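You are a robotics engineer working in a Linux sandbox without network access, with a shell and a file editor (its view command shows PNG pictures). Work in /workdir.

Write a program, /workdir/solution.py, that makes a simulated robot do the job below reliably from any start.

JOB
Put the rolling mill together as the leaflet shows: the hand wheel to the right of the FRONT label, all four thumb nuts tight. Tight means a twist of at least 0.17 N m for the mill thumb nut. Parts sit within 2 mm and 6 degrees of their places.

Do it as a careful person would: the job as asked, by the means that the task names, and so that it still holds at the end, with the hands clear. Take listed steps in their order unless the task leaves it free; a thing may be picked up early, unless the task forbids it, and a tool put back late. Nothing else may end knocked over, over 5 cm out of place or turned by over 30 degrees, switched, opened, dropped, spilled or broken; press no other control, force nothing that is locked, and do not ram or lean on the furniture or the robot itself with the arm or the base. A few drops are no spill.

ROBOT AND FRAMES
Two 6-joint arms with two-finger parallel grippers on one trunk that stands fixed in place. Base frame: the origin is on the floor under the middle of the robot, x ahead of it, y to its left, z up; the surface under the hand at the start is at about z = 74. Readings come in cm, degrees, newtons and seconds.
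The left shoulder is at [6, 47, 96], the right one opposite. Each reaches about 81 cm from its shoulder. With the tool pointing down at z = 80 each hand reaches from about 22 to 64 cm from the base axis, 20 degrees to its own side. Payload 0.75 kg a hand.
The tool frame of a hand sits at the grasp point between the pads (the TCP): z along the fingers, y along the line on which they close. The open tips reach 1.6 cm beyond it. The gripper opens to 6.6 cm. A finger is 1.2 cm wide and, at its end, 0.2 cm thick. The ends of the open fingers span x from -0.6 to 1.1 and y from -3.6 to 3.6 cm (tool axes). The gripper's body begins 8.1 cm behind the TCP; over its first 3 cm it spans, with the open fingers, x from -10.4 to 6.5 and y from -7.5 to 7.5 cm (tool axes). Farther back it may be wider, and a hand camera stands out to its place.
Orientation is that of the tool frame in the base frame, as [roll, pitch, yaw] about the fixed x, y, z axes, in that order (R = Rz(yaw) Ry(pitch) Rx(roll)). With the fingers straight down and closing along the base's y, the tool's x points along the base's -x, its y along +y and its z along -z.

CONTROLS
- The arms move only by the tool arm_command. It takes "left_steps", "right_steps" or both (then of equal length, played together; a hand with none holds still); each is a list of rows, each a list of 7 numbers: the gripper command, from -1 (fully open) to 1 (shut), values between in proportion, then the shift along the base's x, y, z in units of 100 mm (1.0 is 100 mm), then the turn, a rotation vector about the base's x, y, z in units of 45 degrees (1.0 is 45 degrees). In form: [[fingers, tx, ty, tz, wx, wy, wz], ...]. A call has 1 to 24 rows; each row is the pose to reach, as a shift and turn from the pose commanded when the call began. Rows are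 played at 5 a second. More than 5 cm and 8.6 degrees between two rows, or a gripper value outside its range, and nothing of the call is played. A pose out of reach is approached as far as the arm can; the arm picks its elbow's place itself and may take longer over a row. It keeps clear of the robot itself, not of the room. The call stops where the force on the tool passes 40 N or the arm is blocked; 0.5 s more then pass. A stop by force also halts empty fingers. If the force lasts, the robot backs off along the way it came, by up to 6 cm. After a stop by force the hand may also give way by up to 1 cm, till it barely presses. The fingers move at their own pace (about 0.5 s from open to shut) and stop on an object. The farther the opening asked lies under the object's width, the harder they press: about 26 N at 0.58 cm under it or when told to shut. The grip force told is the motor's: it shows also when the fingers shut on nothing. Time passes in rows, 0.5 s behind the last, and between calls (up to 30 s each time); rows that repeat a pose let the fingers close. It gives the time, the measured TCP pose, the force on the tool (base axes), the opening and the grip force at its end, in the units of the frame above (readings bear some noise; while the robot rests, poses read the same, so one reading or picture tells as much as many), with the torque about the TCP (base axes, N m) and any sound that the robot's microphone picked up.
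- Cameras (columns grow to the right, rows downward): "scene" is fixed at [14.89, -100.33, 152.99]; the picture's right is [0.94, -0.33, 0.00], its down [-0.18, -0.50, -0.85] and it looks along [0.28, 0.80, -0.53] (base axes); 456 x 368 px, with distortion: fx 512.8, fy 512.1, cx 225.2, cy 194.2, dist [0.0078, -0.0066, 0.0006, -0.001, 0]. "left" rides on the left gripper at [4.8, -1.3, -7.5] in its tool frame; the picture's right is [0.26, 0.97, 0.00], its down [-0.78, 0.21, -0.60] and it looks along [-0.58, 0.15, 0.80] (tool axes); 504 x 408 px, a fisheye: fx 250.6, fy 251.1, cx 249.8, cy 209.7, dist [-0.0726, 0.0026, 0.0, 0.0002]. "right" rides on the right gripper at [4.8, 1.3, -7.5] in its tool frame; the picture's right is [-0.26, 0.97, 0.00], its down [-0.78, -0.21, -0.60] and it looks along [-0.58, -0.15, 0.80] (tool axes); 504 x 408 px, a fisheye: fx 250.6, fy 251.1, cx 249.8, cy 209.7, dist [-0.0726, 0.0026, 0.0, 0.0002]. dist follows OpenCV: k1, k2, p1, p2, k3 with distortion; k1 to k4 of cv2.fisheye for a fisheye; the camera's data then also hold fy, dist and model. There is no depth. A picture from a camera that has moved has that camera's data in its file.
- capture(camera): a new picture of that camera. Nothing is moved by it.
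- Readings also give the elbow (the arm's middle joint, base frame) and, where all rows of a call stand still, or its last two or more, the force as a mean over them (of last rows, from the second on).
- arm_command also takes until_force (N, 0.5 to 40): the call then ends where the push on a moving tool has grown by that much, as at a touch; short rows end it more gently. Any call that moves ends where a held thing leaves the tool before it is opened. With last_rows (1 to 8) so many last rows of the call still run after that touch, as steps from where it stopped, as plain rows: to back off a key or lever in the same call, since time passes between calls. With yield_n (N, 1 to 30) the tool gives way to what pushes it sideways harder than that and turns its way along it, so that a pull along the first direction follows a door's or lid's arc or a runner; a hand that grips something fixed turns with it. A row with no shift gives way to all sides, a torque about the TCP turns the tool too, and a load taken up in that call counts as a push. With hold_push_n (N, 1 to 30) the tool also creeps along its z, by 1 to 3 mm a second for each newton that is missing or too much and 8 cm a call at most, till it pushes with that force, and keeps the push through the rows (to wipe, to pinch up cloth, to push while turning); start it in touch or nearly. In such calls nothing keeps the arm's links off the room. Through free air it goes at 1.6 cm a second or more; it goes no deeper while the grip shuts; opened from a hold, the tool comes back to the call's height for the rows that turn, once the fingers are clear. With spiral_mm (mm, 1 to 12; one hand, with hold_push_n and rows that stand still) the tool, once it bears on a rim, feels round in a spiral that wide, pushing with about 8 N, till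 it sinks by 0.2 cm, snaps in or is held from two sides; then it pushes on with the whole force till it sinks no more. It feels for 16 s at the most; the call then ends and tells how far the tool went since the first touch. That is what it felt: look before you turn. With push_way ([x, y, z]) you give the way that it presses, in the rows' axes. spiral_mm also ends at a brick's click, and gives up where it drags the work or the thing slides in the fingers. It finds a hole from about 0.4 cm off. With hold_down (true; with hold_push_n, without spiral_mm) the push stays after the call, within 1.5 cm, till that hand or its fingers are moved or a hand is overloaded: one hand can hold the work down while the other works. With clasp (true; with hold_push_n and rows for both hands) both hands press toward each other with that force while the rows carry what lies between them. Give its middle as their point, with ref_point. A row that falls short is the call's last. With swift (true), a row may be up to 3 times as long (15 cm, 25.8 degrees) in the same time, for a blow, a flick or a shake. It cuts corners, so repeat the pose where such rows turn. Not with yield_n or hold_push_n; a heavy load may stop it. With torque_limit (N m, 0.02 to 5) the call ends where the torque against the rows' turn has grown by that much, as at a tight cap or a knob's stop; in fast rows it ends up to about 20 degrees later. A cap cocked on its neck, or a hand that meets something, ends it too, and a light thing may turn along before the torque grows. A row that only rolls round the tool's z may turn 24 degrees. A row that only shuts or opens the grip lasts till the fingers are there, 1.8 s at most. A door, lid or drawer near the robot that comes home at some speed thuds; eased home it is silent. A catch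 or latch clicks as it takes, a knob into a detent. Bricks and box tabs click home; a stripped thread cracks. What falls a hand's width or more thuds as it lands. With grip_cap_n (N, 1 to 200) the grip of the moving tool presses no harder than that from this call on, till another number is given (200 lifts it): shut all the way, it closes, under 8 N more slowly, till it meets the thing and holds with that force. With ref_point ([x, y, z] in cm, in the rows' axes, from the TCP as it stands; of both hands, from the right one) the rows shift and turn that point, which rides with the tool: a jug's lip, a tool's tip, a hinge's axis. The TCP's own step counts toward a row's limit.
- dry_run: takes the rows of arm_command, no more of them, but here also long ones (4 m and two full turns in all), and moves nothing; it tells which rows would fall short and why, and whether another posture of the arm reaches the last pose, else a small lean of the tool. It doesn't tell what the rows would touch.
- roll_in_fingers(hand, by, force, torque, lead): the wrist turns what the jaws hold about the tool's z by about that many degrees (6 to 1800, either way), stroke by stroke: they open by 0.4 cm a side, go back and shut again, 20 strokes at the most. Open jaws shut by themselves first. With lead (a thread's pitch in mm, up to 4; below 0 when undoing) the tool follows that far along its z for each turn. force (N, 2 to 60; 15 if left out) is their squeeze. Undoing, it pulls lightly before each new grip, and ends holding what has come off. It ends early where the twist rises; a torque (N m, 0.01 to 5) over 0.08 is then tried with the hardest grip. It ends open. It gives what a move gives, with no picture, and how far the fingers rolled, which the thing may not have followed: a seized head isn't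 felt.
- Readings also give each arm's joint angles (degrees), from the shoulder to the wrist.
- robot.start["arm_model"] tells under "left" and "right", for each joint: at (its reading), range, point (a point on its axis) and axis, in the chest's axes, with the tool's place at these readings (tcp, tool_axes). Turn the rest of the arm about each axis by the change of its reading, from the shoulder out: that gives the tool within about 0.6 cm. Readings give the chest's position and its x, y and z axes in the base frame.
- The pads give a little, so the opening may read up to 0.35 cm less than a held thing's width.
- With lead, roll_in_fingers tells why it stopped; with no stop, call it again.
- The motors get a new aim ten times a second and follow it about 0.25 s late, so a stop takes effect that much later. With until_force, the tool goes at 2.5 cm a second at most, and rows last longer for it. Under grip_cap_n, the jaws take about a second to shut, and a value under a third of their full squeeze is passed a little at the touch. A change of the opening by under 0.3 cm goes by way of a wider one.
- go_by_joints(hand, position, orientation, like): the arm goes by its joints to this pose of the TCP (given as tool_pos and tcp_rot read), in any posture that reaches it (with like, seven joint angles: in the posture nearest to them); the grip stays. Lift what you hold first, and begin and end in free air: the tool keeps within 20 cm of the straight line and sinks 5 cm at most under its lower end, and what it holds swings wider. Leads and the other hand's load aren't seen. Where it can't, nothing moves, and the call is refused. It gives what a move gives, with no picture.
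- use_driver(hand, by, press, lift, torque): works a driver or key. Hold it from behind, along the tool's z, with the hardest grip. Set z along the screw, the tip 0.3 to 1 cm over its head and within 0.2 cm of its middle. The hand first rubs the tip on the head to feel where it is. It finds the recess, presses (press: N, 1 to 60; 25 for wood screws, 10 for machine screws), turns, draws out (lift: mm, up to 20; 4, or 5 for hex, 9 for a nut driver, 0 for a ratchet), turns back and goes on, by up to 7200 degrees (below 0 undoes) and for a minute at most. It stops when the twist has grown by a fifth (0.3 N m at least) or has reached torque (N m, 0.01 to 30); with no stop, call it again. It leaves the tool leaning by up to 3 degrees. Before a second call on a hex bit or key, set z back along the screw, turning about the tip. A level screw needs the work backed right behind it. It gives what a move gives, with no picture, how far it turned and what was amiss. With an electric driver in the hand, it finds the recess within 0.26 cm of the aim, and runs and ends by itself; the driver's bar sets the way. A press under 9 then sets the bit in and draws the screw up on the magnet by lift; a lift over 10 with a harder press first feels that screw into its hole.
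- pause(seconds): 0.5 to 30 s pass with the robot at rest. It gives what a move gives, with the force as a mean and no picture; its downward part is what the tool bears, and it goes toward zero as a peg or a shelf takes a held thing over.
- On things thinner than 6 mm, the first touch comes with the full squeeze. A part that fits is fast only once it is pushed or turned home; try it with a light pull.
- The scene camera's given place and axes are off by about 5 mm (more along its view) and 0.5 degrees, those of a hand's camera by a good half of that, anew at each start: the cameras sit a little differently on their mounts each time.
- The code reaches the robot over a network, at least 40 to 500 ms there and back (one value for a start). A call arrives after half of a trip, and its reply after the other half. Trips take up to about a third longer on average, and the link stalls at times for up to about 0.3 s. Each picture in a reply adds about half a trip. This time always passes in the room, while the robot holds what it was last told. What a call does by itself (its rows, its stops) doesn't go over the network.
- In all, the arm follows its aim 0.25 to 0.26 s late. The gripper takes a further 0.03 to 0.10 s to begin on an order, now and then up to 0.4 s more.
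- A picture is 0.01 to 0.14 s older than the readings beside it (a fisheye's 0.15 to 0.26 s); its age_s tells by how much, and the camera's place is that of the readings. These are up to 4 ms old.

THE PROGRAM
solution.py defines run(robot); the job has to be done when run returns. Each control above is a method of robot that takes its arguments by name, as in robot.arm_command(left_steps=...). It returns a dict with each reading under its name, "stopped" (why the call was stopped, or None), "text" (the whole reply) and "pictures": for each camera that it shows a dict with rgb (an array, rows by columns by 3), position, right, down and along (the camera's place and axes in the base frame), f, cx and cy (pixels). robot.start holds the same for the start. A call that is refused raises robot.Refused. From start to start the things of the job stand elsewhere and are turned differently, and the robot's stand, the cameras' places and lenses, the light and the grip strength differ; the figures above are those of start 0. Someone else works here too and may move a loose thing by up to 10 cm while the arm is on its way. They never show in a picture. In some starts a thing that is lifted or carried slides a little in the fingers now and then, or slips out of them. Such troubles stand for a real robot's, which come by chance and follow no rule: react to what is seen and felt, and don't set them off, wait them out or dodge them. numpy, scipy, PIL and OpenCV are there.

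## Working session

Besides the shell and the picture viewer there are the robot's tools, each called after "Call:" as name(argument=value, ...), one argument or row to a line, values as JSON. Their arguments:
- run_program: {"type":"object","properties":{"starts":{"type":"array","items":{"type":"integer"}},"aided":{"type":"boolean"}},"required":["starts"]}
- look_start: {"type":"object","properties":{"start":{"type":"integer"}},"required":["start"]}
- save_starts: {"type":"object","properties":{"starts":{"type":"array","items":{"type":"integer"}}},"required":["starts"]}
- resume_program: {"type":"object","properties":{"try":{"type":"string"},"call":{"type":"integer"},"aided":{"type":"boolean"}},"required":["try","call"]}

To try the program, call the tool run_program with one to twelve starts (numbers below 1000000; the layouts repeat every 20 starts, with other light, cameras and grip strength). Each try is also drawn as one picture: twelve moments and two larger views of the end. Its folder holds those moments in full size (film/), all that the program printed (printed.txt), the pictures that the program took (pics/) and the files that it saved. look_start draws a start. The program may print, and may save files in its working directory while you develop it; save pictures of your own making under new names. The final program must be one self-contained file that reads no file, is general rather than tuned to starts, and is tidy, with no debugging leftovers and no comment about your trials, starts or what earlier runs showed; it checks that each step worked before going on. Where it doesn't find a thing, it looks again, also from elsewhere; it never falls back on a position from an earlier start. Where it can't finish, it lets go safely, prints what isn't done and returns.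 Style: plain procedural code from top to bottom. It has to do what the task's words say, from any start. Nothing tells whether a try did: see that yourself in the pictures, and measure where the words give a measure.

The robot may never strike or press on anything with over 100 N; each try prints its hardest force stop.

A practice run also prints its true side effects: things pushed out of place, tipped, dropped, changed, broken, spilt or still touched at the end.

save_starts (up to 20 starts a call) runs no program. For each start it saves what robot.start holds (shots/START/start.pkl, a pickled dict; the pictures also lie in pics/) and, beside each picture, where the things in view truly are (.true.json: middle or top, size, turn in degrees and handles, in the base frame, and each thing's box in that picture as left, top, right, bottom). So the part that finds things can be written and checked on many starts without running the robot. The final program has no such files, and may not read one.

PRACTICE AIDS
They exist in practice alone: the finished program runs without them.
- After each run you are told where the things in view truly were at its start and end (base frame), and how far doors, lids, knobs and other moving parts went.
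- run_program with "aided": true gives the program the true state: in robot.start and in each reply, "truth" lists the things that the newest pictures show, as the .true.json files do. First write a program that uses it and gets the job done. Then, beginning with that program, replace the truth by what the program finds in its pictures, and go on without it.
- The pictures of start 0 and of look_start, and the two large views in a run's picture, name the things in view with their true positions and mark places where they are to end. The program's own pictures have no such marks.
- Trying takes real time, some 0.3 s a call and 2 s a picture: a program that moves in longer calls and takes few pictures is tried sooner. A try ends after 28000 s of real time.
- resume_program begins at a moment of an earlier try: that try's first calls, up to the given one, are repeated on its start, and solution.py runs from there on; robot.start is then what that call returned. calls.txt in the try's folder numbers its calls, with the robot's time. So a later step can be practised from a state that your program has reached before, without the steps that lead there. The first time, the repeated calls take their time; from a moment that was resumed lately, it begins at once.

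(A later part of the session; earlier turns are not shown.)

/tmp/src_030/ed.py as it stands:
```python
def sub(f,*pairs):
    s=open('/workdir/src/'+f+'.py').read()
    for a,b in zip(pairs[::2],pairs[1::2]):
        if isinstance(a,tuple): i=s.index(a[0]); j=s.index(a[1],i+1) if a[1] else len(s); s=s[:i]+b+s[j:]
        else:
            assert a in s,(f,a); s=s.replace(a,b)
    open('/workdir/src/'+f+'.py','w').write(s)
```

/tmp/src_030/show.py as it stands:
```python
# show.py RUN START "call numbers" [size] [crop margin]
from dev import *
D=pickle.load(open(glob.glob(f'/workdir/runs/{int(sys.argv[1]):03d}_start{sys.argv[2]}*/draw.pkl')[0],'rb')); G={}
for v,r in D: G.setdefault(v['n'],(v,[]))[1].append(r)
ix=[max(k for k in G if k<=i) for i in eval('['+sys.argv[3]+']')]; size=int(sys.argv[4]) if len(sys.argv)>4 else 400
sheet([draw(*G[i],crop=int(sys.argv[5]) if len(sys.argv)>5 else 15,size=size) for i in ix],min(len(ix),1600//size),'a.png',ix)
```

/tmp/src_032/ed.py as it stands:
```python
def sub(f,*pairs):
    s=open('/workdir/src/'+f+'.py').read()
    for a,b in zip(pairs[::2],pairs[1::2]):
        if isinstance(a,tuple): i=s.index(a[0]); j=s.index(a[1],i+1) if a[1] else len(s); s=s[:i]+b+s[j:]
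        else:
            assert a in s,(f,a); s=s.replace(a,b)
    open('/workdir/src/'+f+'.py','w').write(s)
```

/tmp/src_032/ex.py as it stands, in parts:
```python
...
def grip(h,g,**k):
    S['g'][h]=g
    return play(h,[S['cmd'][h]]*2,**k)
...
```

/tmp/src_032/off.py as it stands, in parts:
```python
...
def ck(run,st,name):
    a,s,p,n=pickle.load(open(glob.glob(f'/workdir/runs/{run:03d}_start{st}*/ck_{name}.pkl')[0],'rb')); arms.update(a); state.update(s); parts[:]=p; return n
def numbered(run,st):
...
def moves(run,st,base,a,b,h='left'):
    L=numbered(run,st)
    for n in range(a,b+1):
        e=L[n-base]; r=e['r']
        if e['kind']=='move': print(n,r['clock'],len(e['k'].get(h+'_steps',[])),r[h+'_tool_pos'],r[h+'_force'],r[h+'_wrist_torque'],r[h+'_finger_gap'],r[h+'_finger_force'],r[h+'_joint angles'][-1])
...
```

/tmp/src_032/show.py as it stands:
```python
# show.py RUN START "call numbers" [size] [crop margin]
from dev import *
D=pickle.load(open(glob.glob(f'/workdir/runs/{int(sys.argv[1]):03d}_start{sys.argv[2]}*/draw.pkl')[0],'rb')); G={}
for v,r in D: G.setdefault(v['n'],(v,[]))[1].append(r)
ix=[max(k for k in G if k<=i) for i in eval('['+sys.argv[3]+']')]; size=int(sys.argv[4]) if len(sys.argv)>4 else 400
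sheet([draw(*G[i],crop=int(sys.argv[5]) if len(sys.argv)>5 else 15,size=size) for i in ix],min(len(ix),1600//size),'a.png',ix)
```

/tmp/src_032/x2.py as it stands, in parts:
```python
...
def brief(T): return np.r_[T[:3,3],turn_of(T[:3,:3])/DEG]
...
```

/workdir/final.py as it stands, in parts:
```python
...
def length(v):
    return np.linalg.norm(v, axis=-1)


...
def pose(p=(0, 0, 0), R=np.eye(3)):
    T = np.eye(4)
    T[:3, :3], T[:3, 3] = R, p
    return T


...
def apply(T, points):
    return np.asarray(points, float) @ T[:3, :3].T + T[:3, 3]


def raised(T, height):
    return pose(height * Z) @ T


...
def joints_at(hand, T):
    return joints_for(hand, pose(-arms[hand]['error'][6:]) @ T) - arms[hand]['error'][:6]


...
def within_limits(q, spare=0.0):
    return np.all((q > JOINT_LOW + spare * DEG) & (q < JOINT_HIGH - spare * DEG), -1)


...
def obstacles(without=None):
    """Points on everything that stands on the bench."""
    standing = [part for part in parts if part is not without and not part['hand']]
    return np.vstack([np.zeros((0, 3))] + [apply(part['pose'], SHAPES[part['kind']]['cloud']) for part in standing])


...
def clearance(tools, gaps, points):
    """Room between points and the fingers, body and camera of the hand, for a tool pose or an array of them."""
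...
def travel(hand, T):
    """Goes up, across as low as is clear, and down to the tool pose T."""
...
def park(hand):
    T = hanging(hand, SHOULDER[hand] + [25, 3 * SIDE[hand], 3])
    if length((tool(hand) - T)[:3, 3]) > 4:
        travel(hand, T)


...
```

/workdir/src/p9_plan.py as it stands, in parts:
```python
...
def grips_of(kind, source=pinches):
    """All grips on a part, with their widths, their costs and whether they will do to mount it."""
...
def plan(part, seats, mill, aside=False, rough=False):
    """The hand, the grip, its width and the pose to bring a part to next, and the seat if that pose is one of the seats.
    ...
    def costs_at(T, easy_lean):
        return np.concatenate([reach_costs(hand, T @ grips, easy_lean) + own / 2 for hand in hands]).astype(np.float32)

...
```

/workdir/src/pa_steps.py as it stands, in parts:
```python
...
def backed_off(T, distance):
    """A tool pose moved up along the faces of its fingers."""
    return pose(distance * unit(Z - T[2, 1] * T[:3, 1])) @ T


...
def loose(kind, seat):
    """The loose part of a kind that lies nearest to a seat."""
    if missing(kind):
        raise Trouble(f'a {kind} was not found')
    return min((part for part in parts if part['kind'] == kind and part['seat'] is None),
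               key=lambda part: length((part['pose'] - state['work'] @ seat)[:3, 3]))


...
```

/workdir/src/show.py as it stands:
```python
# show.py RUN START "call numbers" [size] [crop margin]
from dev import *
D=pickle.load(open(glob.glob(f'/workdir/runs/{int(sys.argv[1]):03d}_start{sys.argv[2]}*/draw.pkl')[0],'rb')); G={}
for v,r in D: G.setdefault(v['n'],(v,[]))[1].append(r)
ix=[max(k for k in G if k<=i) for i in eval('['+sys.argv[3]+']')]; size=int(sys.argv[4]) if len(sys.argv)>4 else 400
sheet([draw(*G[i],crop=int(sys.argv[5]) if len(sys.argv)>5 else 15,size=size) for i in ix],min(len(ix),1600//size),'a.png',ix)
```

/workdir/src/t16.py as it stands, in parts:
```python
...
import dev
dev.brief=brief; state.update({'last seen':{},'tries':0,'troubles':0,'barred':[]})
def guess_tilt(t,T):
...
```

View /workdir/runs/046_start238/film.png

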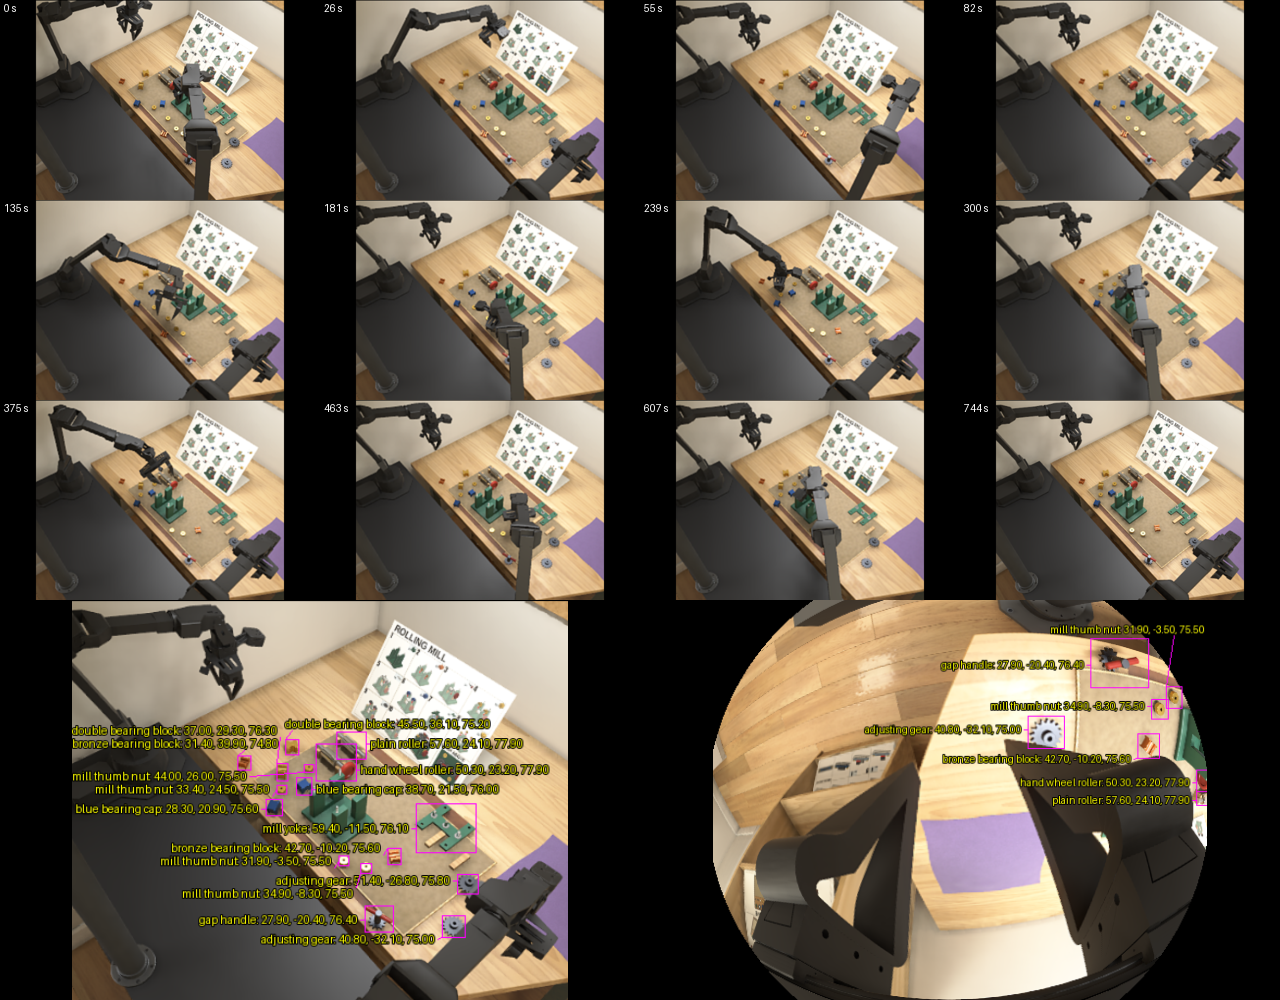

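```bash
cd /workdir/src; export OMP_NUM_THREADS=1 OPENBLAS_NUM_THREADS=1; grep -n "def within_limits" -B3 -A6 p*.py; grep -n "LIMITS" p*.py; ../lg 46 238 170 190; cat > t51.py <<'E'
from off import *
ck(46,238,1); state['tries']=0
dev.note=print
kind,seats,gates=STEPS[0]
p=loose(kind,seats[0]); hand,grip,w,goal,seat=plan(p,seats,state['work'])
for h in (0,4,7.4,8.7):
    q=joints_at(hand,raised(goal@grip,h)); print(h,q/DEG,within_limits(q),within_limits(q,-3.5))
for h in SIDE: print(h,arms[h]['error'])
E
python3 t51.py
```

```text
p5_motion.py-46-    return min(SIDE, key=lambda hand: length(point - SHOULDER[hand]))
p5_motion.py-47-
p5_motion.py-48-
p5_motion.py:49:def within_limits(q, spare=0.0):
p5_motion.py-50-    return np.all((q > JOINT_LOW + spare * DEG) & (q < JOINT_HIGH - spare * DEG), -1)
p5_motion.py-51-
p5_motion.py-52-
p5_motion.py-53-def hanging(hand, position, lean=0.0, spin=0.0):
p5_motion.py-54-    """A tool pose that points down, leaning away from the shoulder and spun about itself by so many degrees."""
p5_motion.py-55-    outward = turn(Z * heading(position - SHOULDER[hand]))
172 held .70 [.07 -.01 -.04 -.42 .75 .02] 2.41
175 held .46 [-.01 .01 -.02 -.07 -.51 -.22] 2.39
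175 mill .57 278 [.16 .29 -.11 .59 -.34 .05]
175 line [-.5 -1.02 8.54] [-.83 1.06 -.31]
175 room .21
175 TROUBLE the bronze has shifted in the fingers
180 down [-.13 .04 .09 .16 .41 -.05]
188 spot mill 0 .59 [38.6 7.95 74.84 -.61 .06 2.87]
188 plan bronze [40.99 -11.74 75.6 .99 -.38 -119.74] cost 7.4 right seat lean 5 5 2.45 3
plan bronze [  40.83  -11.51   75.58   -0.     -0.   -120.  ] cost 7.3 right seat lean 5 5 2.45 3
0 [  59.97   64.92   31.6    -7.11   78.45 -120.99] True True
4 [  59.97   63.38   27.     -7.06   84.57 -121.47] False True
7.4 [  59.97   61.64   24.07   -7.06   89.23 -121.83] False False
8.7 [  59.97   60.43   24.07   -7.06   90.43 -121.93] False False
left [-0.01 -0.    0.01  0.01  0.03  0.01 -0.14  0.21  0.14]
right [-0.01  0.    0.    0.05  0.05 -0.04  0.14 -0.21  0.31]
```

```bash
cd /workdir/src; cat p5_motion.py; sed -n 95,147p p1_geometry.py
```

```text
# ---------------------------------------------------------------- moving the arms
# Joint angles are those of the motors. Poses are true ones, with each arm's own errors taken out.
# A joint comes to rest off its aim by a lag, which depends on the way it last went and is learnt on the go.

TIPS = np.array([0.37, 0.0, 1.4])
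OPEN = 6.6
FIRST_LAGS = np.array([[0.3, 1.6, 1.1, 0.1, 0.1, 0.3], [-0.3, 0.2, 0.1, -0.1, 0.0, -0.3]]) * DEG
STIFFNESS = np.array([5000, 20000, 22000, 6000, 3700, 1000])
state = {}
arms = {}
parts = []


class Trouble(Exception):
    """A step did not work."""


def read_pose(hand):
    reading = state['reading']
    return pose(reading[hand + '_tool_pos'], Rotation.from_euler('xyz', reading[hand + '_tcp_rot'], True).as_matrix())


def joints(hand):
    return joints_for(hand, read_pose(hand))


def tool_at(hand, q):
    return pose(arms[hand]['error'][6:]) @ forward(hand, q + arms[hand]['error'][:6])


def joints_at(hand, T):
    return joints_for(hand, pose(-arms[hand]['error'][6:]) @ T) - arms[hand]['error'][:6]


def tool(hand):
    return tool_at(hand, joints(hand))


def gap_of(hand):
    return state['reading'][hand + '_finger_gap']


def nearer_hand(point):
    return min(SIDE, key=lambda hand: length(point - SHOULDER[hand]))


def within_limits(q, spare=0.0):
    return np.all((q > JOINT_LOW + spare * DEG) & (q < JOINT_HIGH - spare * DEG), -1)


def hanging(hand, position, lean=0.0, spin=0.0):
    """A tool pose that points down, leaning away from the shoulder and spun about itself by so many degrees."""
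    outward = turn(Z * heading(position - SHOULDER[hand]))
    return pose(position, outward @ turn(Y * (180 - lean) * DEG) @ turn(Z * spin * DEG))


def play(hand, aims, **options):
    """Sends joint aims, one a row. Tells whether all were played."""
    arm = arms[hand]
    for first in range(0, len(aims), 24):
        start, batch = forward(hand, arm['aim']), np.clip(aims[first:first + 24], AIM_LOW, AIM_HIGH)
        rows = [[1 - 2 * arm['gap'] / OPEN, *(T - start)[:3, 3] / 10, *turn_of(T[:3, :3] @ start[:3, :3].T) / (45 * DEG)]
                for T in (forward(hand, q) for q in batch)]
        state['reading'] = state['robot'].arm_command(**{hand + '_steps': np.array(rows).tolist()}, **options)
        arm['aim'] = batch[-1]
        if state['reading']['stopped'] or 'out of reach' in state['reading']['text']:
            lose_aim(hand)
        if arm['load'] and gap_of(hand) < 0.55 * arm['load']['width']:
            lose(arm['load'], 'slipped from the fingers')
        if state['reading']['stopped']:
            return False
    return True


def aim_for(hand, q, way=0):
    """The aim at which the joints, each going its way, come to rest at q while the hand exerts its force."""
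    back, ahead = arms[hand]['lags']
    return q - 0.5 * (back * (1 - way) + ahead * (1 + way)) + arms[hand]['force'] @ rates_of(hand, q, TIPS)[:3] / STIFFNESS


def lose_aim(hand):
    """Notes that the robot has changed the commanded pose by itself."""
    arms[hand].update(aim=joints(hand), sure=False)


def regain_aim(hand):
    """In free air, commands a known pose again. An elbow that is stretched straight only bends along with the wrist."""
    arm = arms[hand]
    if arm['sure']:
        return
    aims = [np.clip(aim_for(hand, joints(hand)), AIM_LOW, AIM_HIGH)]
    if state['reading'][hand + '_joint angles'][3] < 15:
        waist, shoulder, _, _, _, roll = aims[0] / DEG
        aims = np.array([(waist, shoulder - 15, 18, 0, 55, roll), (waist, shoulder - 15, 40, 0, 112, roll)]) * DEG
    for aim in aims:
        T = forward(hand, aim)
        try:
            state['reading'] = state['robot'].go_by_joints(
                hand=hand, position=T[:3, 3].tolist(), like=np.insert(aim / DEG, 2, 0).tolist(),
                orientation=Rotation.from_matrix(T[:3, :3]).as_euler('xyz', True).tolist())
        except state['robot'].Refused:
            return
        arm.update(aim=aim, sure=not state['reading']['stopped'])


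def rows_between(hand, a, b, pace):
    """Joint aims from a to b that move the tool by at most pace a row, and slowly if the elbow is nearly straight."""
    count, pace = 1, min(pace, max(1.2, (min(a[2], b[2]) / DEG - 15) / 12))
    while True:
        aims = np.linspace(a, b, count + 1)
        poses = [forward(hand, q) for q in aims]
        steps = np.array([step_of(inv(S) @ T) for S, T in zip(poses, poses[1:])])
        excess = max(length(steps[:, :3]).max() / pace, length(steps[:, 3:]).max() / (8.2 * DEG))
        if excess <= 1:
            return list(aims[1:])
        count = int(count * excess) + 1


def follow(hand, path, pace=4.0, free=True, again=True):
    """Moves through joint angles, aiming past each joint's lag. In free air the lags are learnt, and a wide miss is made good."""
    arm = arms[hand]
    if free:
        regain_aim(hand)
    last, aims = joints(hand), [arm['aim']]
    for q in path:
        way = np.sign(q - last) * (abs(q - last) > 0.02 * DEG)
        aims += rows_between(hand, aims[-1], np.clip(aim_for(hand, q, way), AIM_LOW, AIM_HIGH), pace)
        last = q
    if len(aims) > 4:
        aims = list(uniform_filter1d(np.array([aims[0], *aims, aims[-1]]), 3, axis=0, mode='nearest'))
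    while abs(aims[-1] - aims[-2])[:5].max() > 1.0 * DEG:
        aims.insert(-1, 0.4 * aims[-2] + 0.6 * aims[-1])
    done = play(hand, aims[1:])
    if free and not done:
        raise Trouble('the arm was stopped on its way')
    wide = length((forward(hand, last) - read_pose(hand))[:3, 3])  # dev
    if free and wide > 0.7: note('WIDE %.2f' % wide, (joints(hand) - last) / DEG, last / DEG, state['reading'][hand + '_force'])  # dev
    if free and again and length((forward(hand, last) - read_pose(hand))[:3, 3]) > 1.2:
        lose_aim(hand)
        return follow(hand, [last], pace, again=False)
    if free and arm['sure']:
        surprise = np.clip(joints(hand) - last, -0.6 * DEG, 0.6 * DEG)
        lags = arm['lags'] + surprise * (0.45 * abs(way) + 0.15 * np.array([-way, way]))
        width = FIRST_LAGS[0] - FIRST_LAGS[1]
        middle = np.clip(lags.mean(0), FIRST_LAGS[1] - 1.5 * DEG, FIRST_LAGS[0] + 1.5 * DEG)
        arm['lags'] = middle + np.outer([0.5, -0.5], np.clip(lags[0] - lags[1], 0.5 * width, 1.6 * width))
    return done


def line_of(hand, start, end, spacing=2.0):
    """Joint angles along the straight way between two tool poses."""
    step = step_of(inv(start) @ end)
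    count = int(max(length(step[:3]) / spacing, length(step[3:]) / (8 * DEG))) + 1
    return [joints_at(hand, stepped(start, step * k / count)) for k in range(1, count + 1)]


def slide(hand, T, pace=2.5, free=True):
    return follow(hand, line_of(hand, tool(hand), T), pace, free)


def rates_of(hand, q, point):
    """How each joint shifts a point on the tool and turns the tool."""
    elbow, wrist, axes, T = links(hand, q + arms[hand]['error'][:6])
    levers = apply(T, point) - np.array([SHOULDER[hand], SHOULDER[hand], elbow, wrist, wrist, wrist])
    return np.c_[cross_rows(axes, levers), axes].T


def miss_of(hand, q, T, point):
    """The shift of a point on the tool and the turn that are missing to the pose T, and how the joints make them."""
    S = tool_at(hand, q)
    return np.r_[apply(T, point) - apply(S, point), turn_of(T[:3, :3] @ S[:3, :3].T)], rates_of(hand, q, point)


def trimmed(hand, q, T, point, moving=()):
    """Joint angles nearest to the pose T by the wrist and the given other joints, and what is still missing."""
    miss, rates = miss_of(hand, q, T, point)
    rates = rates * np.isin(np.arange(6), (*moving, 3, 4, 5))
    weights = 1 / np.array([0.02, 0.02, 0.15, DEG, DEG, 0.3 * DEG])
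    step = np.linalg.lstsq(np.vstack([rates * weights[:, None], np.eye(6) / (15 * DEG)]),
                           np.r_[miss * weights, np.zeros(6)], rcond=None)[0]
    step = step / max(1, abs(step[:3]).max() / (3 * DEG))
    return q + step, miss - rates @ step


def settle(hand, T, point, across, height, tries=5):
    """Brings a point that rides with the tool to its place at T. The wrist sticks least and does what it can.

    It ends early if the hand bears on something."""
    allowed = np.array([across, across, height, 1.3 * DEG, 1.3 * DEG, 0.8 * DEG])
    for _ in range(tries):
        if np.all(abs(miss_of(hand, joints(hand), T, point)[0]) < allowed) or state['reading'][hand + '_force'][2] > 15:
            return
        for moving in ((), (0,), (1,), (0, 1), (0, 1, 2)):
            q, rest = trimmed(hand, joints(hand), T, point, moving)
            if np.all(abs(rest) < 0.85 * allowed):
                break
        follow(hand, [q])


def set_gap(hand, gap, **options):
    arms[hand]['gap'] = min(gap, OPEN)
    return play(hand, [arms[hand]['aim']] * 2, **options)
        axes.append(R @ axis)
        R = R @ turn(axis * angle)
        if len(axes) == 2:
            elbow = SHOULDER[hand] + UPPER_ARM * R @ turn(Y * CRANK)[:, 2]
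    wrist = elbow + FOREARM * side * axes[3]
    return elbow, wrist, np.array(axes), pose(wrist + HAND * R[:, 2], R)


def forward(hand, q):
    return links(hand, q)[3]


def joints_for(hand, T):
    """Joint angles, elbow up, for a tool pose or an array of them. Out of reach the elbow comes out almost straight."""
    w = T[..., :3, 3] - HAND * T[..., :3, 2] - SHOULDER[hand]
    c = np.clip((length(w) ** 2 - UPPER_ARM ** 2 - FOREARM ** 2) / (2 * UPPER_ARM * FOREARM), -1, 0.975)
    waist, bend = heading(w), np.arccos(c)
    rise = np.arctan2(length(w[..., :2]), w[..., 2]) - np.arctan2(FOREARM * np.sin(bend), UPPER_ARM + FOREARM * c)
    cw, sw, cp, sp = np.cos(waist), np.sin(waist), np.cos(rise + bend), np.sin(rise + bend)
    M = np.stack([cw * cp, sw * cp, -sp, -sw, cw, 0 * cw, cw * sp, sw * sp, cp], -1).reshape(*w.shape, 3) @ T[..., :3, :3]
    return np.stack([SIDE[hand] * waist, rise - CRANK, bend + CRANK, SIDE[hand] * heading(M[..., 2]),
                     tilt_of(M), SIDE[hand] * np.arctan2(M[..., 2, 1], -M[..., 2, 0])], -1)


def project(lens, points):
    """Pixels of points given in a camera's axes."""
    x, y, z = points[..., 0], points[..., 1], points[..., 2]
    k = lens['dist']
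    if lens['model'] == 'fisheye':
        r = np.hypot(x, y) + 1e-9
        a = np.arctan2(r, z)
        s = a * (1 + a * a * (k[0] + a * a * (k[1] + a * a * (k[2] + a * a * k[3])))) / r
    else:
        z = np.maximum(z, 1.0)
        rr = np.minimum((x * x + y * y) / (z * z), 1.5)
        s = (1 + rr * (k[0] + rr * k[1])) / z
    return np.stack([lens['f'] * s * x + lens['cx'], lens['fy'] * s * y + lens['cy']], -1)


def rays(lens, pixels):
    """Unit directions, in a camera's axes, through pixels."""
    pixels = np.asarray(pixels, float)
    x, y = (pixels[..., 0] - lens['cx']) / lens['f'], (pixels[..., 1] - lens['cy']) / lens['fy']
    k = lens['dist']
    a = d = np.hypot(x, y) + 1e-9
    for _ in range(10):
        aa = np.minimum(a * a, 2.5)
        a = d / (1 + aa * (k[0] + aa * (k[1] + (aa * (k[2] + aa * k[3]) if lens['model'] == 'fisheye' else 0))))
    if lens['model'] != 'fisheye':
        a = np.arctan(a)
    return np.stack([np.sin(a) * x / d, np.sin(a) * y / d, np.cos(a)], -1)
```

```bash
cd /workdir/src; export OMP_NUM_THREADS=1 OPENBLAS_NUM_THREADS=1; python3 - <<'E'
from ed import sub
sub('p9_plan','''def reach_costs(hand, tools, easy_lean):
    """How awkward each of an array of tool poses is, leaving aside other things: infinitely so if out of reach."""''',
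'''def reach_costs(hand, tools, easy_lean, rise=4.0):
    """How awkward it is to come down on each of an array of tool poses, leaving aside other things. Infinite if out of reach."""''',
"joints_at(hand, raised(T, 4))","joints_at(hand, raised(T, rise))",
'''def plan(part, seats, mill, aside=False, rough=False):''','''def misgivings(kind, hand, grips):
    """What grips cost for being like those that have failed more than once in this step."""
    alike = sum(0.4 + 0.6 * np.exp(8 * ((grips[:, :3, :3] * grip[:3, :3]).sum((1, 2)) - 3))
                for *whose, grip in state['failed'] if whose == [kind, hand])
    return 2.5 * np.maximum(alike - 1, 0)


def plan(part, seats, mill, aside=False, rough=False):''',
'''    points = obstacles(part)
    later =''','''    own = {hand: own + misgivings(kind, hand, grips) for hand in hands}
    points, rise = obstacles(part), max(4.0, *(gates[0] + 1.3 for name, _, gates in STEPS if name == kind))
    later =''',
'''    def costs_at(T, easy_lean):
        return np.concatenate([reach_costs(hand, T @ grips, easy_lean) + own / 2 for hand in hands]).astype(np.float32)''',
'''    def costs_at(T, *manner):
        return np.concatenate([reach_costs(hand, T @ grips, *manner) + own[hand] / 2 for hand in hands]).astype(np.float32)''',
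"costs_at(T, 16), np.inf)","costs_at(T, 16, rise), np.inf)")
sub('pa_steps','''    park(OTHER[hand])
    arms[hand]['gap'] = OPEN
    travel(hand, backed_off(part['pose'] @ grip, 4.5))''','''    park(OTHER[hand])
    arms[hand]['gap'], state['grip'] = OPEN, (part['kind'], hand, grip)
    travel(hand, backed_off(part['pose'] @ grip, 4.5))''')
sub('pb_run','''    for tries in range(9):
        state['tries'] = tries
''','''    state['failed'] = []
    for tries in range(9):
        state.update(tries=tries, grip=None)
''','''            state['troubles'] += 1
''','''            state['troubles'] += 1
            state['failed'] += [state['grip']] if state['grip'] else []
''')
E
sed -i "s/'barred':\[\]})/'barred':[],'failed':[]})/" t16.py; sed -i "s/state.update(s); parts/state.update(s); state.setdefault('failed',[]); parts/" off.py; python3 t51.py; (python3 t16.py "range(0,20,2)" > /tmp/a.txt 2>&1 &  python3 t16.py "range(1,20,2)" > /tmp/b.txt 2>&1; wait); cat /tmp/a.txt /tmp/b.txt
```

```text
plan bronze [  40.83  -11.51   75.58   -0.     -0.   -120.  ] cost 12.3 left [ 54.14  38.13  74.78   0.     0.   150.  ] lean 35 35 3.0 25
0 [-1.57 58.04 61.29 28.65 80.1  47.5 ] True True
4 [-1.57 53.51 62.   28.42 83.44 49.4 ] True True
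7.4 [-1.57 50.15 61.58 28.31 86.73 51.24] True True
8.7 [-1.57 48.99 61.17 28.3  88.1  52.01] True True
left [-0.01 -0.    0.01  0.01  0.03  0.01 -0.14  0.21  0.14]
right [-0.01  0.    0.    0.05  0.05 -0.04  0.14 -0.21  0.31]
0 [40. 10.] 4| brL(7.7) caL!(35) yoR!(40) geR!(40) 24
2 [45. 15.] 4| brL(19.2) yoR!(55) geR(6.8) geR(6.9) haR(6.8) 26
4 [42. 12.] 3| brL(9.2) caL!(35) yoR!(40) haR(5.6) 15
6 [40. 10.] 5| caL!(30) yoR!(30) geL!(30) haR!(30) 15
8 [40. 10.] 5| yoR(29.1) yoL(16.1) geR(7.5) 14
10 [40. 10.] 4| yoR!(30) geR(7.5) haR!(30) 17
12 [42. 12.] 3| brL(10.9) caL!(30) haL(7.1) nuL(6.3) yoR(15.2) geR(6.0) 24
14 [40. 10.] 4| brL(18.3) yoR!(30) geR(7.0) haR!(30) 18
16 [40. 10.] 7| brL(11.2) yoR(29.8) yoL(16.0) geR(6.5) haR!(30) 17
18 [38.  8.] 4| brL(12.2) doL(10.6) yoR(19.5) geR!(30) 22
1 [40. 10.] 7| doL(15.9) yoR!(30) geR(6.8) haR!(30) 42
3 [40. 10.] 5| caL(11.8) yoR!(35) geR(7.6) haR!(30) 16
5 [42. 12.] 4| doL(8.1) caL(8.4) caL(9.2) yoR!(40) geR!(30) geR(6.3) haR(5.5) 23
7 [40. 10.] 4| brL(10.8) nuL(7.0) nuR(9.0) yoR(22.4) geR(7.6) haR!(30) 27
9 [40. 10.] 4| brL(13.1) brL(8.1) doL(9.9) yoR!(30) geR(7.6) haR!(30) 16
Traceback (most recent call last):
  File "/workdir/src/t16.py", line 25, in <module>
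    try: mount(*st)
         ~~~~~^^^^^
  File "/workdir/src/pa_steps.py", line 358, in mount
    part = loose(kind, seats[0])
  File "/workdir/src/pa_steps.py", line 335, in loose
    raise Trouble(f'a {kind} was not found')
dev.Trouble: a double was not found

During handling of the above exception, another exception occurred:

Traceback (most recent call last):
  File "/workdir/src/t16.py", line 26, in <module>
    except Trouble: out.append('FAIL'); done(loose(st[0],st[1][0]),W@st[1][0],st[1][0])
                                             ~~~~~^^^^^^^^^^^^^^^^
  File "/workdir/src/pa_steps.py", line 335, in loose
    raise Trouble(f'a {kind} was not found')
dev.Trouble: a double was not found
```

```bash
cd /workdir; for s in 242 262 241 234 217 219; do echo "== $s"; ./lg 46 $s | grep -v "SEATED\|SHOVED"; done; grep -h "plan bronze \[ *7" -A8 runs/046_start2[46]2/out.txt | cut -c1-200
```

```text
== 242
265 RETRY
288 RETRY
== 262
116 TROUBLE the nut is not where it was
370 !! arm_command stopped in row 7 (left hand): the force on the tool passed its limit at 40 N (the readings are from after the stop); the commanded pose is now the mea []
370 TROUBLE the arm was stopped on its way
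393 TROUBLE the roller is not where it was
480 TROUBLE a roller was not found
686 RETRY
703 RETRY
715 RETRY
== 241
488 RETRY
875 TROUBLE the gear does not sit right
982 RETRY
== 234
807 TROUBLE the gear does not sit right
== 217
58 TROUBLE the nut is not where it was
795 TROUBLE the gear does not sit right
822 RETRY
867 TROUBLE the gear does not sit right
933 TROUBLE the handle does not sit right
== 219
163 RETRY
190 TROUBLE the double is not where it was
367 !! arm_command stopped in row 6 (left hand): the force on the tool passed its limit at 40 N (the readings are from after the stop); the commanded pose is now the mea []
367 TROUBLE the arm was stopped on its way
368 !! arm_command stopped in row 10 (left hand): the force on the tool passed its limit at 40 N (the readings are from after the stop); the commanded pose is now the me []
397 !! arm_command stopped in row 6 (left hand): the held thing left the tool; the commanded pose is now the measured one []
397 TROUBLE the yoke slipped from the fingers
[154 270s] plan bronze [72.14 24.22 75.18 15.01 14.96 99.61] cost inf left seat lean 19 1 2.45 0
[154 280s] plan bronze [72.14 24.22 75.18 15.01 14.96 99.61] cost 17.3 left [52.11 34.9  75.58  0.    0.   30.  ] lean 40 55 4.154094365803454 7
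[156 286s]   pick 0.52 [71.9  24.2  75.3  17.66 15.59 97.82] [ 0.04  0.27  0.04  1.98 -1.67 -1.32]
[163 293s] WIDE 0.83 [-0.    0.5   0.46  0.11 -0.69 -0.44] [ 14.42  63.86  42.14  26.49  37.91 -21.45] [19.2, -4.0, -6.4]
[164 294s]   held 0.50 [-0.04  0.01  0.02  0.16 -0.38 -0.77] 4.06
[168 301s]   down [ 0.1   0.03  0.09 -0.04 -0.16  0.06]
[170 303s] plan bronze [52.19 34.97 75.58  0.    0.   30.  ] cost 1.5 left seat lean 0 1 2.45 3
[172 306s]   pick 0.70 [52.18 34.78 75.62  0.28  0.04 29.95] [-0.1  -0.16  0.04  0.27 -0.04 -0.05]
[178 311s]   held 0.69 [-0.05  0.01 -0.07  0.77  1.95 -0.56] 2.39
[180 315s]   held 0.53 [-0.02  0.01  0.02 -0.23  0.35 -0.03] 2.39
--
[201 366s] plan bronze [71.89 24.2  75.22 16.43 14.91 99.6 ] cost inf left seat lean 19 0 2.45 0
[201 377s] plan bronze [71.89 24.2  75.22 16.43 14.91 99.6 ] cost 16.6 left [53.39 46.95 74.78  0.    0.   30.  ] lean 39 55 4.154094365803454 7
[203 383s]   pick 0.53 [71.76 24.22 75.36 17.9  16.01 98.25] [ 0.05  0.16  0.09  1.61 -0.58 -1.12]
[211 393s] WIDE 0.74 [-0.    0.81 -0.32  0.08 -0.11 -0.25] [ 14.57  63.88  41.48  24.79  39.15 -18.43] [12.4, -2.9, -7.2]
[212 394s]   held 0.46 [-0.07  0.    0.13  0.8   0.79 -1.17] 4.05
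[216 401s]   down [ 0.08 -0.03  0.02  0.12 -0.08 -0.03]
[218 403s] plan bronze [53.47 46.96 74.78  0.    0.   30.  ] cost 1.5 left seat lean 0 0 2.45 3
[220 406s]   pick 0.68 [53.41 46.83 74.81  0.51  0.21 30.02] [-0.12 -0.08  0.03  0.54  0.07  0.02]
[227 411s]   held 0.71 [ 0.    0.01 -0.06  0.38  1.08  0.24] 2.4
[229 416s]   held 0.59 [-0.   -0.01 -0.02  0.07 -1.64  0.19] 2.4
```

```bash
cd /workdir; ./lg 46 262 340 500 | cut -c1-170; echo; ./lg 46 219 345 400 | cut -c1-170
```

```text
344 held .68 [-.01 .01 -.01 -.13 .03 -.04] 2.42
346 held .66 [.02 -0. 0. -.25 -.69 .25] 2.42
346 mill .58 232 [-.01 -.07 -.01 -.38 -.11 -.08]
346 line [-0. .09 6.99] [.24 -.31 -.11]
346 room .41
348 held .65 [.01 -.01 -.02 .15 .01 -.06] 2.42
348 mill .60 236 [-.03 .03 -.01 .01 .18 -.12]
348 line [-.16 -.05 6.12] [-.05 .24 .11]
348 room .38
349 lower 5.80 [-.06 -.08 5.74] [1.2, .1, 1.8] 2.42
353 line [.03 -.03 5.75]
354 lower 5.00 [-.03 .04 4.97] [-.2, -.2, 1.9] 2.42
355 lower 3.88 [-.03 .06 3.89] [.4, -.2, 1.8] 2.42
356 lower 2.77 [-.03 -.02 2.81] [.6, -.6, 2.2] 2.42
357 lower 1.65 [-.05 .06 1.59] [-1.1, 1.1, 1.6] 2.42
358 lower .80 [-.05 .04 .79] [-.6, .5, 2.2] 2.42
359 lower .15 [-.04 .01 .14] [-.6, -.8, 2.5] 2.42
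360 lower -.30 [-0. -0. .05] [.5, -.6, 8.6] 2.42
361 held .44 [-0. 0. .01 .47 .1 .09] 2.42
361 mill .51 200 [.01 .02 .05 .02 -.13 .19]
361 home [.02 -.02 -.01]
365 mill .64 277 [.03 -.01 -.04 -.01 .09 -.04]
365 SEATED double .50 61 [-0. .01 .01] [.5 .09 .33] None
365 CHECKPOINT 6 cpu 70 clock 667.3
365 plan roller [66.04 30.15 77.38 .12 27.78 .86] cost inf left seat lean 2 0 3.0 0
365 plan roller [66.04 30.15 77.38 .12 27.78 .86] cost 12.3 left [50.19 48.41 75.5 0. 0. 90.] lean 16 39 3.454209990997101 4
368 pick .60 [66.63 30.27 77.83 -1.27 29.73 -.25] [.31 .12 .68 -1.06 1.96 -1.4]
370 !! arm_command stopped in row 7 (left hand): the force on the tool passed its limit at 40 N (the readings are from after the stop); the commanded pose is now the mea 
370 TROUBLE the arm was stopped on its way
371 plan roller [66.63 30.27 77.83 -1.27 29.73 -.25] cost inf left seat lean 1 0 3.0 0
371 plan roller [66.63 30.27 77.83 -1.27 29.73 -.25] cost 12.9 left [61.15 14.05 76.3 0. 0. -30.] lean 27 45 3.454209990997101 3
375 pick .49 [66.64 30.23 78. -.53 29.55 .68] [-.08 -.04 .14 .48 -.19 1.07]
381 WIDE 1.20 [-.84 .36 -.56 -.64 -.35 -.13] [7.14 58.92 42.89 28.84 64.49 105.76] [6.5, 1.6, -11.2]
383 WIDE 1.26 [-.85 .2 -.42 -.81 -.5 -.06] [7.14 58.92 42.89 28.84 64.49 105.76] [26.8, -1.4, -8.2]
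384 held .25 [.39 -.4 .13 1.33 2.41 -3.28] 2.85
385 WIDE .86 [.28 -.75 .28 .69 .16 -.17] [20.92 53.09 68.8 55.83 33.71 49.13] [-9.7, 3.8, 2.4]
388 down [.59 -.2 .99 -.22 -1.42 -.13]
390 plan roller [61.56 13.58 76.3 0. 0. -30.] cost .9 left seat lean 18 0 3.0 2
393 pick .20 [60.82 13.91 76.17 -.61 .22 -29.34] [-.8 -.08 -.13 -.64 .06 .66]
393 TROUBLE the roller is not where it was
400 spot mill 0 .55 [44.78 14.41 74.82 -.44 -.11 4.07]
410 find roller True .27 [72.15 11.42 76.19 .87 .59 2.31]
416 find roller True .18 [67.71 32.62 78.32 6.52 4.97 3.57]
422 find roller True .29 [71.83 13.56 77.48 2.55 1.02 1.63]
422 below roller .2 [60.75 13.99 76.12 -5.54 -.79 -28.92]
467 WIDE 1.66 [.02 .74 .99 -.16 -.19 .11] [26.84 61.62 35. 3.56 45.88 -120.08] [1.1, .2, -3.4]
469 WIDE .93 [-.08 .58 .28 .27 -.02 -.07] [26.84 61.62 35. 3.56 45.88 -120.08] [-3.7, 2.1, -3.7]
470 find roller True .29 [71.85 13.75 77.19 1.16 1.64 1.23]
475 find roller True .22 [37.91 3.89 74.8 -11.88 4.58 -1.94]
480 find roller True .14 [31.64 -4.92 75.92 15.53 6.24 93.69]
480 TROUBLE a roller was not found
488 WIDE .73 [-.06 .76 -.2 .22 .09 -.24] [30.55 49.7 48.18 3.56 59.63 119.89] [7.6, -5.1, -2.2]
493 find roller True .17 [58.94 32.22 78.19 .47 -.68 .59]
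498 find roller True .25 [67.39 29.7 78.13 -.6 20.53 .4]

346 held .64 [.01 -0. -.01 -.02 .13 .01] 2.39
346 mill .63 222 [-.03 -.02 -.1 -.11 -.12 .04]
346 line [.06 .35 3.75] [.49 .73 .39]
346 room -.00
348 held .61 [-.01 .01 .02 .06 -.1 .18] 2.39
348 mill .60 222 [-0. .06 .06 0. -.06 .08]
348 line [.07 .05 3.06] [.02 -.02 -.26]
348 room .02
349 lower 2.70 [-0. .01 2.58] [.4, .0, 2.3] 2.39
349 line [-0. .01 2.58]
350 lower 1.90 [.02 -.01 1.82] [2.2, -.6, 2.1] 2.39
351 lower 1.65 [.05 -.03 1.58] [11.5, -8.3, -2.3] 2.39
352 lower .80 [.08 -.01 .72] [1.5, -.1, 1.7] 2.39
353 lower .15 [.06 -.02 .06] [.0, .2, 2.6] 2.39
354 lower -.30 [.09 -.03 .01] [.4, -.6, 8.4] 2.39
355 held .57 [-0. -.01 -.01 -.11 .15 -.31] 2.39
355 mill .56 187 [-.02 .02 0. .34 .43 -.03]
355 home [.04 -.01 -.01]
359 mill .56 249 [.01 -.02 -0. -.21 -.35 -.08]
359 SEATED cap .56 59 [.11 -.04 .07] [.56 .17 .43] None
359 CHECKPOINT 9 cpu 45 clock 572.9
359 plan yoke [57.55 -5.49 76.96 13.56 7.21 125.75] cost 21.3 left [57.42 58.59 75.35 -0. -0. -90.] lean 49 55 .7 3
362 pick .60 [57.5 -5.35 77.16 14.11 6.91 126.43] [.17 -.01 .19 .01 -.43 .75]
367 !! arm_command stopped in row 6 (left hand): the force on the tool passed its limit at 40 N (the readings are from after the stop); the commanded pose is now the mea 
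367 TROUBLE the arm was stopped on its way
368 !! arm_command stopped in row 10 (left hand): the force on the tool passed its limit at 40 N (the readings are from after the stop); the commanded pose is now the me 
371 WIDE .99 [-.06 -.37 -.48 .31 -.3 -.42] [42.19 68.21 39.2 27.12 29. -29.07] [-.9, -1.3, -.4]
372 down [-0. -.15 .05 -.06 .22 .17]
374 WIDE 1.13 [.15 .4 .74 -.17 -.09 -.06] [41.45 64.61 38.94 24.95 32.27 -26.57] [.9, -2.0, -5.5]
374 plan yoke [57.5 -5.35 77.16 14.11 6.91 126.43] cost 21.2 left [57.42 58.59 75.35 -0. -0. -90.] lean 48 55 .7 3
376 pick .61 [57.81 -5.42 77.07 13.37 7.58 121.12] [-.25 -.22 -.02 .05 .17 -5.36]
378 WIDE 2.71 [.1 -1.63 -.85 -.35 .36 .27] [40.41 72.14 33.18 34.66 34.06 -38.73] [-10.2, 6.4, 3.5]
380 WIDE 2.27 [.06 -1.78 -.02 -.33 .16 .22] [40.41 72.14 33.18 34.66 34.06 -38.73] [4.9, -3.2, 1.2]
381 WIDE 2.46 [-0. -1.87 -.09 -.14 .21 .13] [40.47 72.33 33.16 34.51 34.01 -38.61] [2.9, -2.3, .8]
383 WIDE 1.63 [-.01 -1.87 1.35 .63 -.88 -.54] [40.47 72.33 33.16 34.51 34.01 -38.61] [10.7, -7.6, -1.7]
384 WIDE 2.03 [-0. -1.33 -.48 -.03 .44 .2] [40.46 71.85 34.51 36.08 32.77 -40.41] [-8.9, 6.9, 3.3]
386 WIDE 1.74 [0. -1.33 -.29 -.36 .85 .38] [40.46 71.85 34.51 36.08 32.77 -40.41] [-15.6, 11.5, 3.9]
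387 WIDE 1.91 [-0. -1.24 -.47 -.2 .29 .43] [40.46 71.96 34.22 35.76 33.03 -40.04] [-6.6, 5.4, 2.5]
389 WIDE 1.33 [-.01 -1.39 .7 .26 -.18 -.42] [40.46 71.96 34.22 35.76 33.03 -40.04] [-3.9, 2.9, .4]
390 WIDE 1.73 [.03 -1. -.52 .16 .1 -.17] [40.45 71.72 34.92 36.66 32.4 -41.03] [-1.4, 1.2, -.1]
392 WIDE 1.62 [.04 -1.18 -.27 -.7 .23 .74] [40.45 71.72 34.92 36.66 32.4 -41.03] [-1.4, .8, 1.5]
393 WIDE 1.68 [-.07 -1.18 -.3 -.28 .38 .32] [40.49 71.79 34.65 36.06 32.62 -40.49] [-13.3, 10.1, 3.4]
395 WIDE 1.69 [-0. -1.15 -.09 .09 -.42 -.02] [40.49 71.79 34.65 36.06 32.62 -40.49] [3.3, -2.5, .3]
397 !! arm_command stopped in row 6 (left hand): the held thing left the tool; the commanded pose is now the measured one []
397 TROUBLE the yoke slipped from the fingers
```

```bash
cd /workdir/src; export OMP_NUM_THREADS=1 OPENBLAS_NUM_THREADS=1; python3 t16.py "[13,15,17,19]"; python3 - <<'E'
from off import *
moves(46,262,0,362,376)
print()
moves(46,219,0,360,372)
E
```

```text
13 [40. 10.] 6| yoR(29.2) yoL(16.0) geR(7.5) haR!(30) 14
15 [40. 10.] 5| brL(10.8) caL(14.3) yoR!(30) geR(7.4) haR!(30) 28
17 [38.  8.] 4| caR!(30) geR!(30) 15
19 [48. 19.] 2| doL(8.3) yoL(20.3) haR(5.4) 8
362 663.8 2 [45.36, 17.57, 83.08] [-3.0, 1.1, 2.0] [-0.02, -0.04, 0.01] 3.02 0.1 42.2
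363 665.8 6 [45.22, 17.73, 88.45] [0.4, -1.0, -5.6] [0.0, -0.1, 0.07] 3.02 0.0 41.7
364 667.3 2 [45.24, 17.71, 88.65] [-1.1, -0.4, -4.5] [-0.01, -0.06, 0.1] 6.6 0.1 41.7
366 690.2 24 [65.51, 28.59, 93.34] [-17.8, 3.7, -1.6] [0.03, -0.03, 0.14] 6.6 0.0 -56.3
367 693.2 11 [66.65, 29.22, 83.48] [5.1, -0.9, 2.0] [0.05, 0.13, 0.08] 6.6 0.0 -64.6
369 695.2 2 [66.51, 29.21, 83.35] [-7.9, 2.0, 0.3] [0.06, 0.0, -0.05] 5.0 0.1 -64.6
370 697.6 7 [68.27, 29.3, 82.85] [11.1, -2.4, -0.5] [-0.09, 0.08, 0.07] 5.0 0.1 -65.8
371 701.0 13 [67.17, 29.45, 91.82] [-31.2, 7.0, -8.2] [-0.03, -0.06, -0.08] 5.0 0.1 -62.7
372 704.1 0 [66.84, 29.52, 90.63] [19.2, -4.3, -0.7] [0.06, 0.09, 0.14] 5.0 0.1 -63.4
373 709.9 24 [67.42, 30.51, 84.16] [6.2, -0.8, -3.5] [0.1, -0.11, -0.1] 6.6 0.0 103.3
374 710.9 1 [67.53, 30.52, 84.07] [19.2, -1.7, -2.8] [0.11, 0.01, -0.16] 6.6 0.1 105.4
376 712.9 2 [67.47, 30.58, 84.0] [7.1, -1.4, -2.9] [-0.01, -0.12, -0.06] 5.0 0.2 105.8

360 579.6 24 [57.08, 1.36, 92.19] [-16.4, 12.6, -1.3] [0.09, 0.08, 0.04] 6.59 0.1 -6.2
361 583.8 17 [57.5, -4.56, 82.01] [-0.4, 0.6, 2.9] [0.08, 0.14, -0.06] 6.59 0.1 -28.8
363 585.6 2 [57.56, -4.56, 81.93] [4.4, -4.3, 1.8] [0.09, 0.11, 0.0] 2.19 0.1 -29.0
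364 587.2 4 [56.84, -5.02, 78.35] [-14.1, 11.8, 5.0] [0.09, 0.1, -0.11] 2.19 0.1 -30.0
365 588.2 1 [56.88, -5.08, 78.39] [-7.8, 5.8, 1.2] [0.04, 0.01, -0.05] 2.19 0.1 -29.4
366 589.5 2 [56.97, -5.13, 78.53] [0.5, 0.3, 1.3] [0.12, 0.08, -0.07] 0.74 33.1 -29.5
367 591.4 6 [56.68, -5.07, 78.66] [-2.0, 1.1, 1.3] [0.11, 0.13, -0.03] 0.72 32.6 -27.2
368 594.1 13 [56.98, -5.02, 79.84] [4.0, -3.4, -1.1] [0.16, 0.12, -0.01] 0.72 32.9 -23.0
369 595.0 0 [57.21, -5.13, 80.24] [-13.3, 12.2, -2.2] [-0.06, -0.08, -0.02] 0.72 32.7 -22.9
370 597.2 7 [57.07, -5.5, 80.03] [0.9, -2.1, -5.0] [-0.01, -0.11, 0.11] 0.72 33.1 -28.3
371 598.2 1 [57.28, -5.34, 80.05] [-0.9, -1.3, -0.4] [0.0, -0.11, 0.05] 0.72 33.0 -29.4
372 599.6 3 [57.07, -5.06, 78.56] [-6.7, 6.5, 1.1] [0.19, 0.07, -0.07] 0.72 32.5 -29.6
```

```bash
cd /workdir/src; export OMP_NUM_THREADS=1 OPENBLAS_NUM_THREADS=1; ../lg 46 262 498 560 | cut -c1-150 | head -40; python3 show.py 46 262 "368,375,384,393"; cat > t52.py <<'E'
from off import *
ck(46,262,6); state['tries']=0
dev.note=print
kind,seats,gates=STEPS[5]
p=loose(kind,seats[0]); print(brief(p['pose']),brief(state['home']))
g=grips_of(kind); c=reach_costs('left',p['pose']@g[0],35); u=np.flatnonzero(c<np.inf); print(len(u)); print(np.sort(clearance(p['pose']@g[0][u],g[1][u]+PLAY,obstacles(p)))[-5:])
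for q in parts:
    if q is not p and length((q['pose']-p['pose'])[:3,3])<25: print(q['kind'],brief(q['pose']),np.sort(clearance(p['pose']@g[0][u],g[1][u]+PLAY,apply(q['pose'],SHAPES[q['kind']]['cloud'])))[[0,-1]])
plan(p,seats,state['work'])
p['pose']=pose(p['pose'][:3,3]); plan(p,seats,state['work'])
E
python3 t52.py
```

```text
498 find roller True .25 [67.39 29.7 78.13 -.6 20.53 .4]
504 find roller True .3 [71.89 13.02 77.45 2.11 2.5 1.38]
504 below roller .21 [60.91 13.89 73.94 3.05 5.57 -28.1]
548 WIDE 1.13 [.01 .95 .22 .11 -.17 -.34] [29.82 61.01 29.29 3.53 87.2 119.91] [18.0, -11.7, -1.4]
549 find roller True .39 [60.35 14.18 76.18 -8.92 .13 165.97]
549 plan roller [60.35 14.18 76.18 -8.92 .13 165.97] cost 1.6 left seat lean 15 10 3.0 2
550 WIDE .92 [.12 .35 .76 .09 -.18 -.23] [28.56 57.62 44.31 10.14 61.68 101.81] [-5.6, 2.8, -.1]
551 pick .41 [60.19 14.2 76.14 -9.39 .75 164.52] [.17 .02 -.02 .46 .42 -1.4]
557 WIDE .78 [-.02 .87 -.3 -.15 -.3 .2] [28.09 60.96 40.55 10.93 61.66 99.43] [9.6, -4.7, -9.5]
558 held .52 [.08 .01 -.23 .12 .9 .13] 2.9
[66.04 30.15 77.38  0.12 27.78  0.86] [58.33  9.01 74.8   0.    0.    0.76]
0
[]/workdir/src/p6_room.py:44: RuntimeWarning: Mean of empty slice.
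  away, room = length(points - tools[:, :3, 3].mean(0)), np.full(len(tools), 3.0)
numpy/_core/_methods.py:136: RuntimeWarning: invalid value encountered in divide
  ret = um.true_divide(
Traceback (most recent call last):
  File "/workdir/src/t52.py", line 8, in <module>
    if q is not p and length((q['pose']-p['pose'])[:3,3])<25: print(q['kind'],brief(q['pose']),np.sort(clearance(p['pose']@g[0][u],g[1][u]+PLAY,apply(q['pose'],SHAPES[q['kind']]['cloud'])))[[0,-1]])
                                                                                               ~~~~~~~~~~~~~~~~~~~~~~~~~~~~~~~~~~~~~~~~~~~~~~~~~~~~~~~~~~~~~~~~~~~~~~~~~~~~~~~~~~~~~~~~~~~~~~^^^^^^^^
IndexError: index 0 is out of bounds for axis 0 with size 0
```

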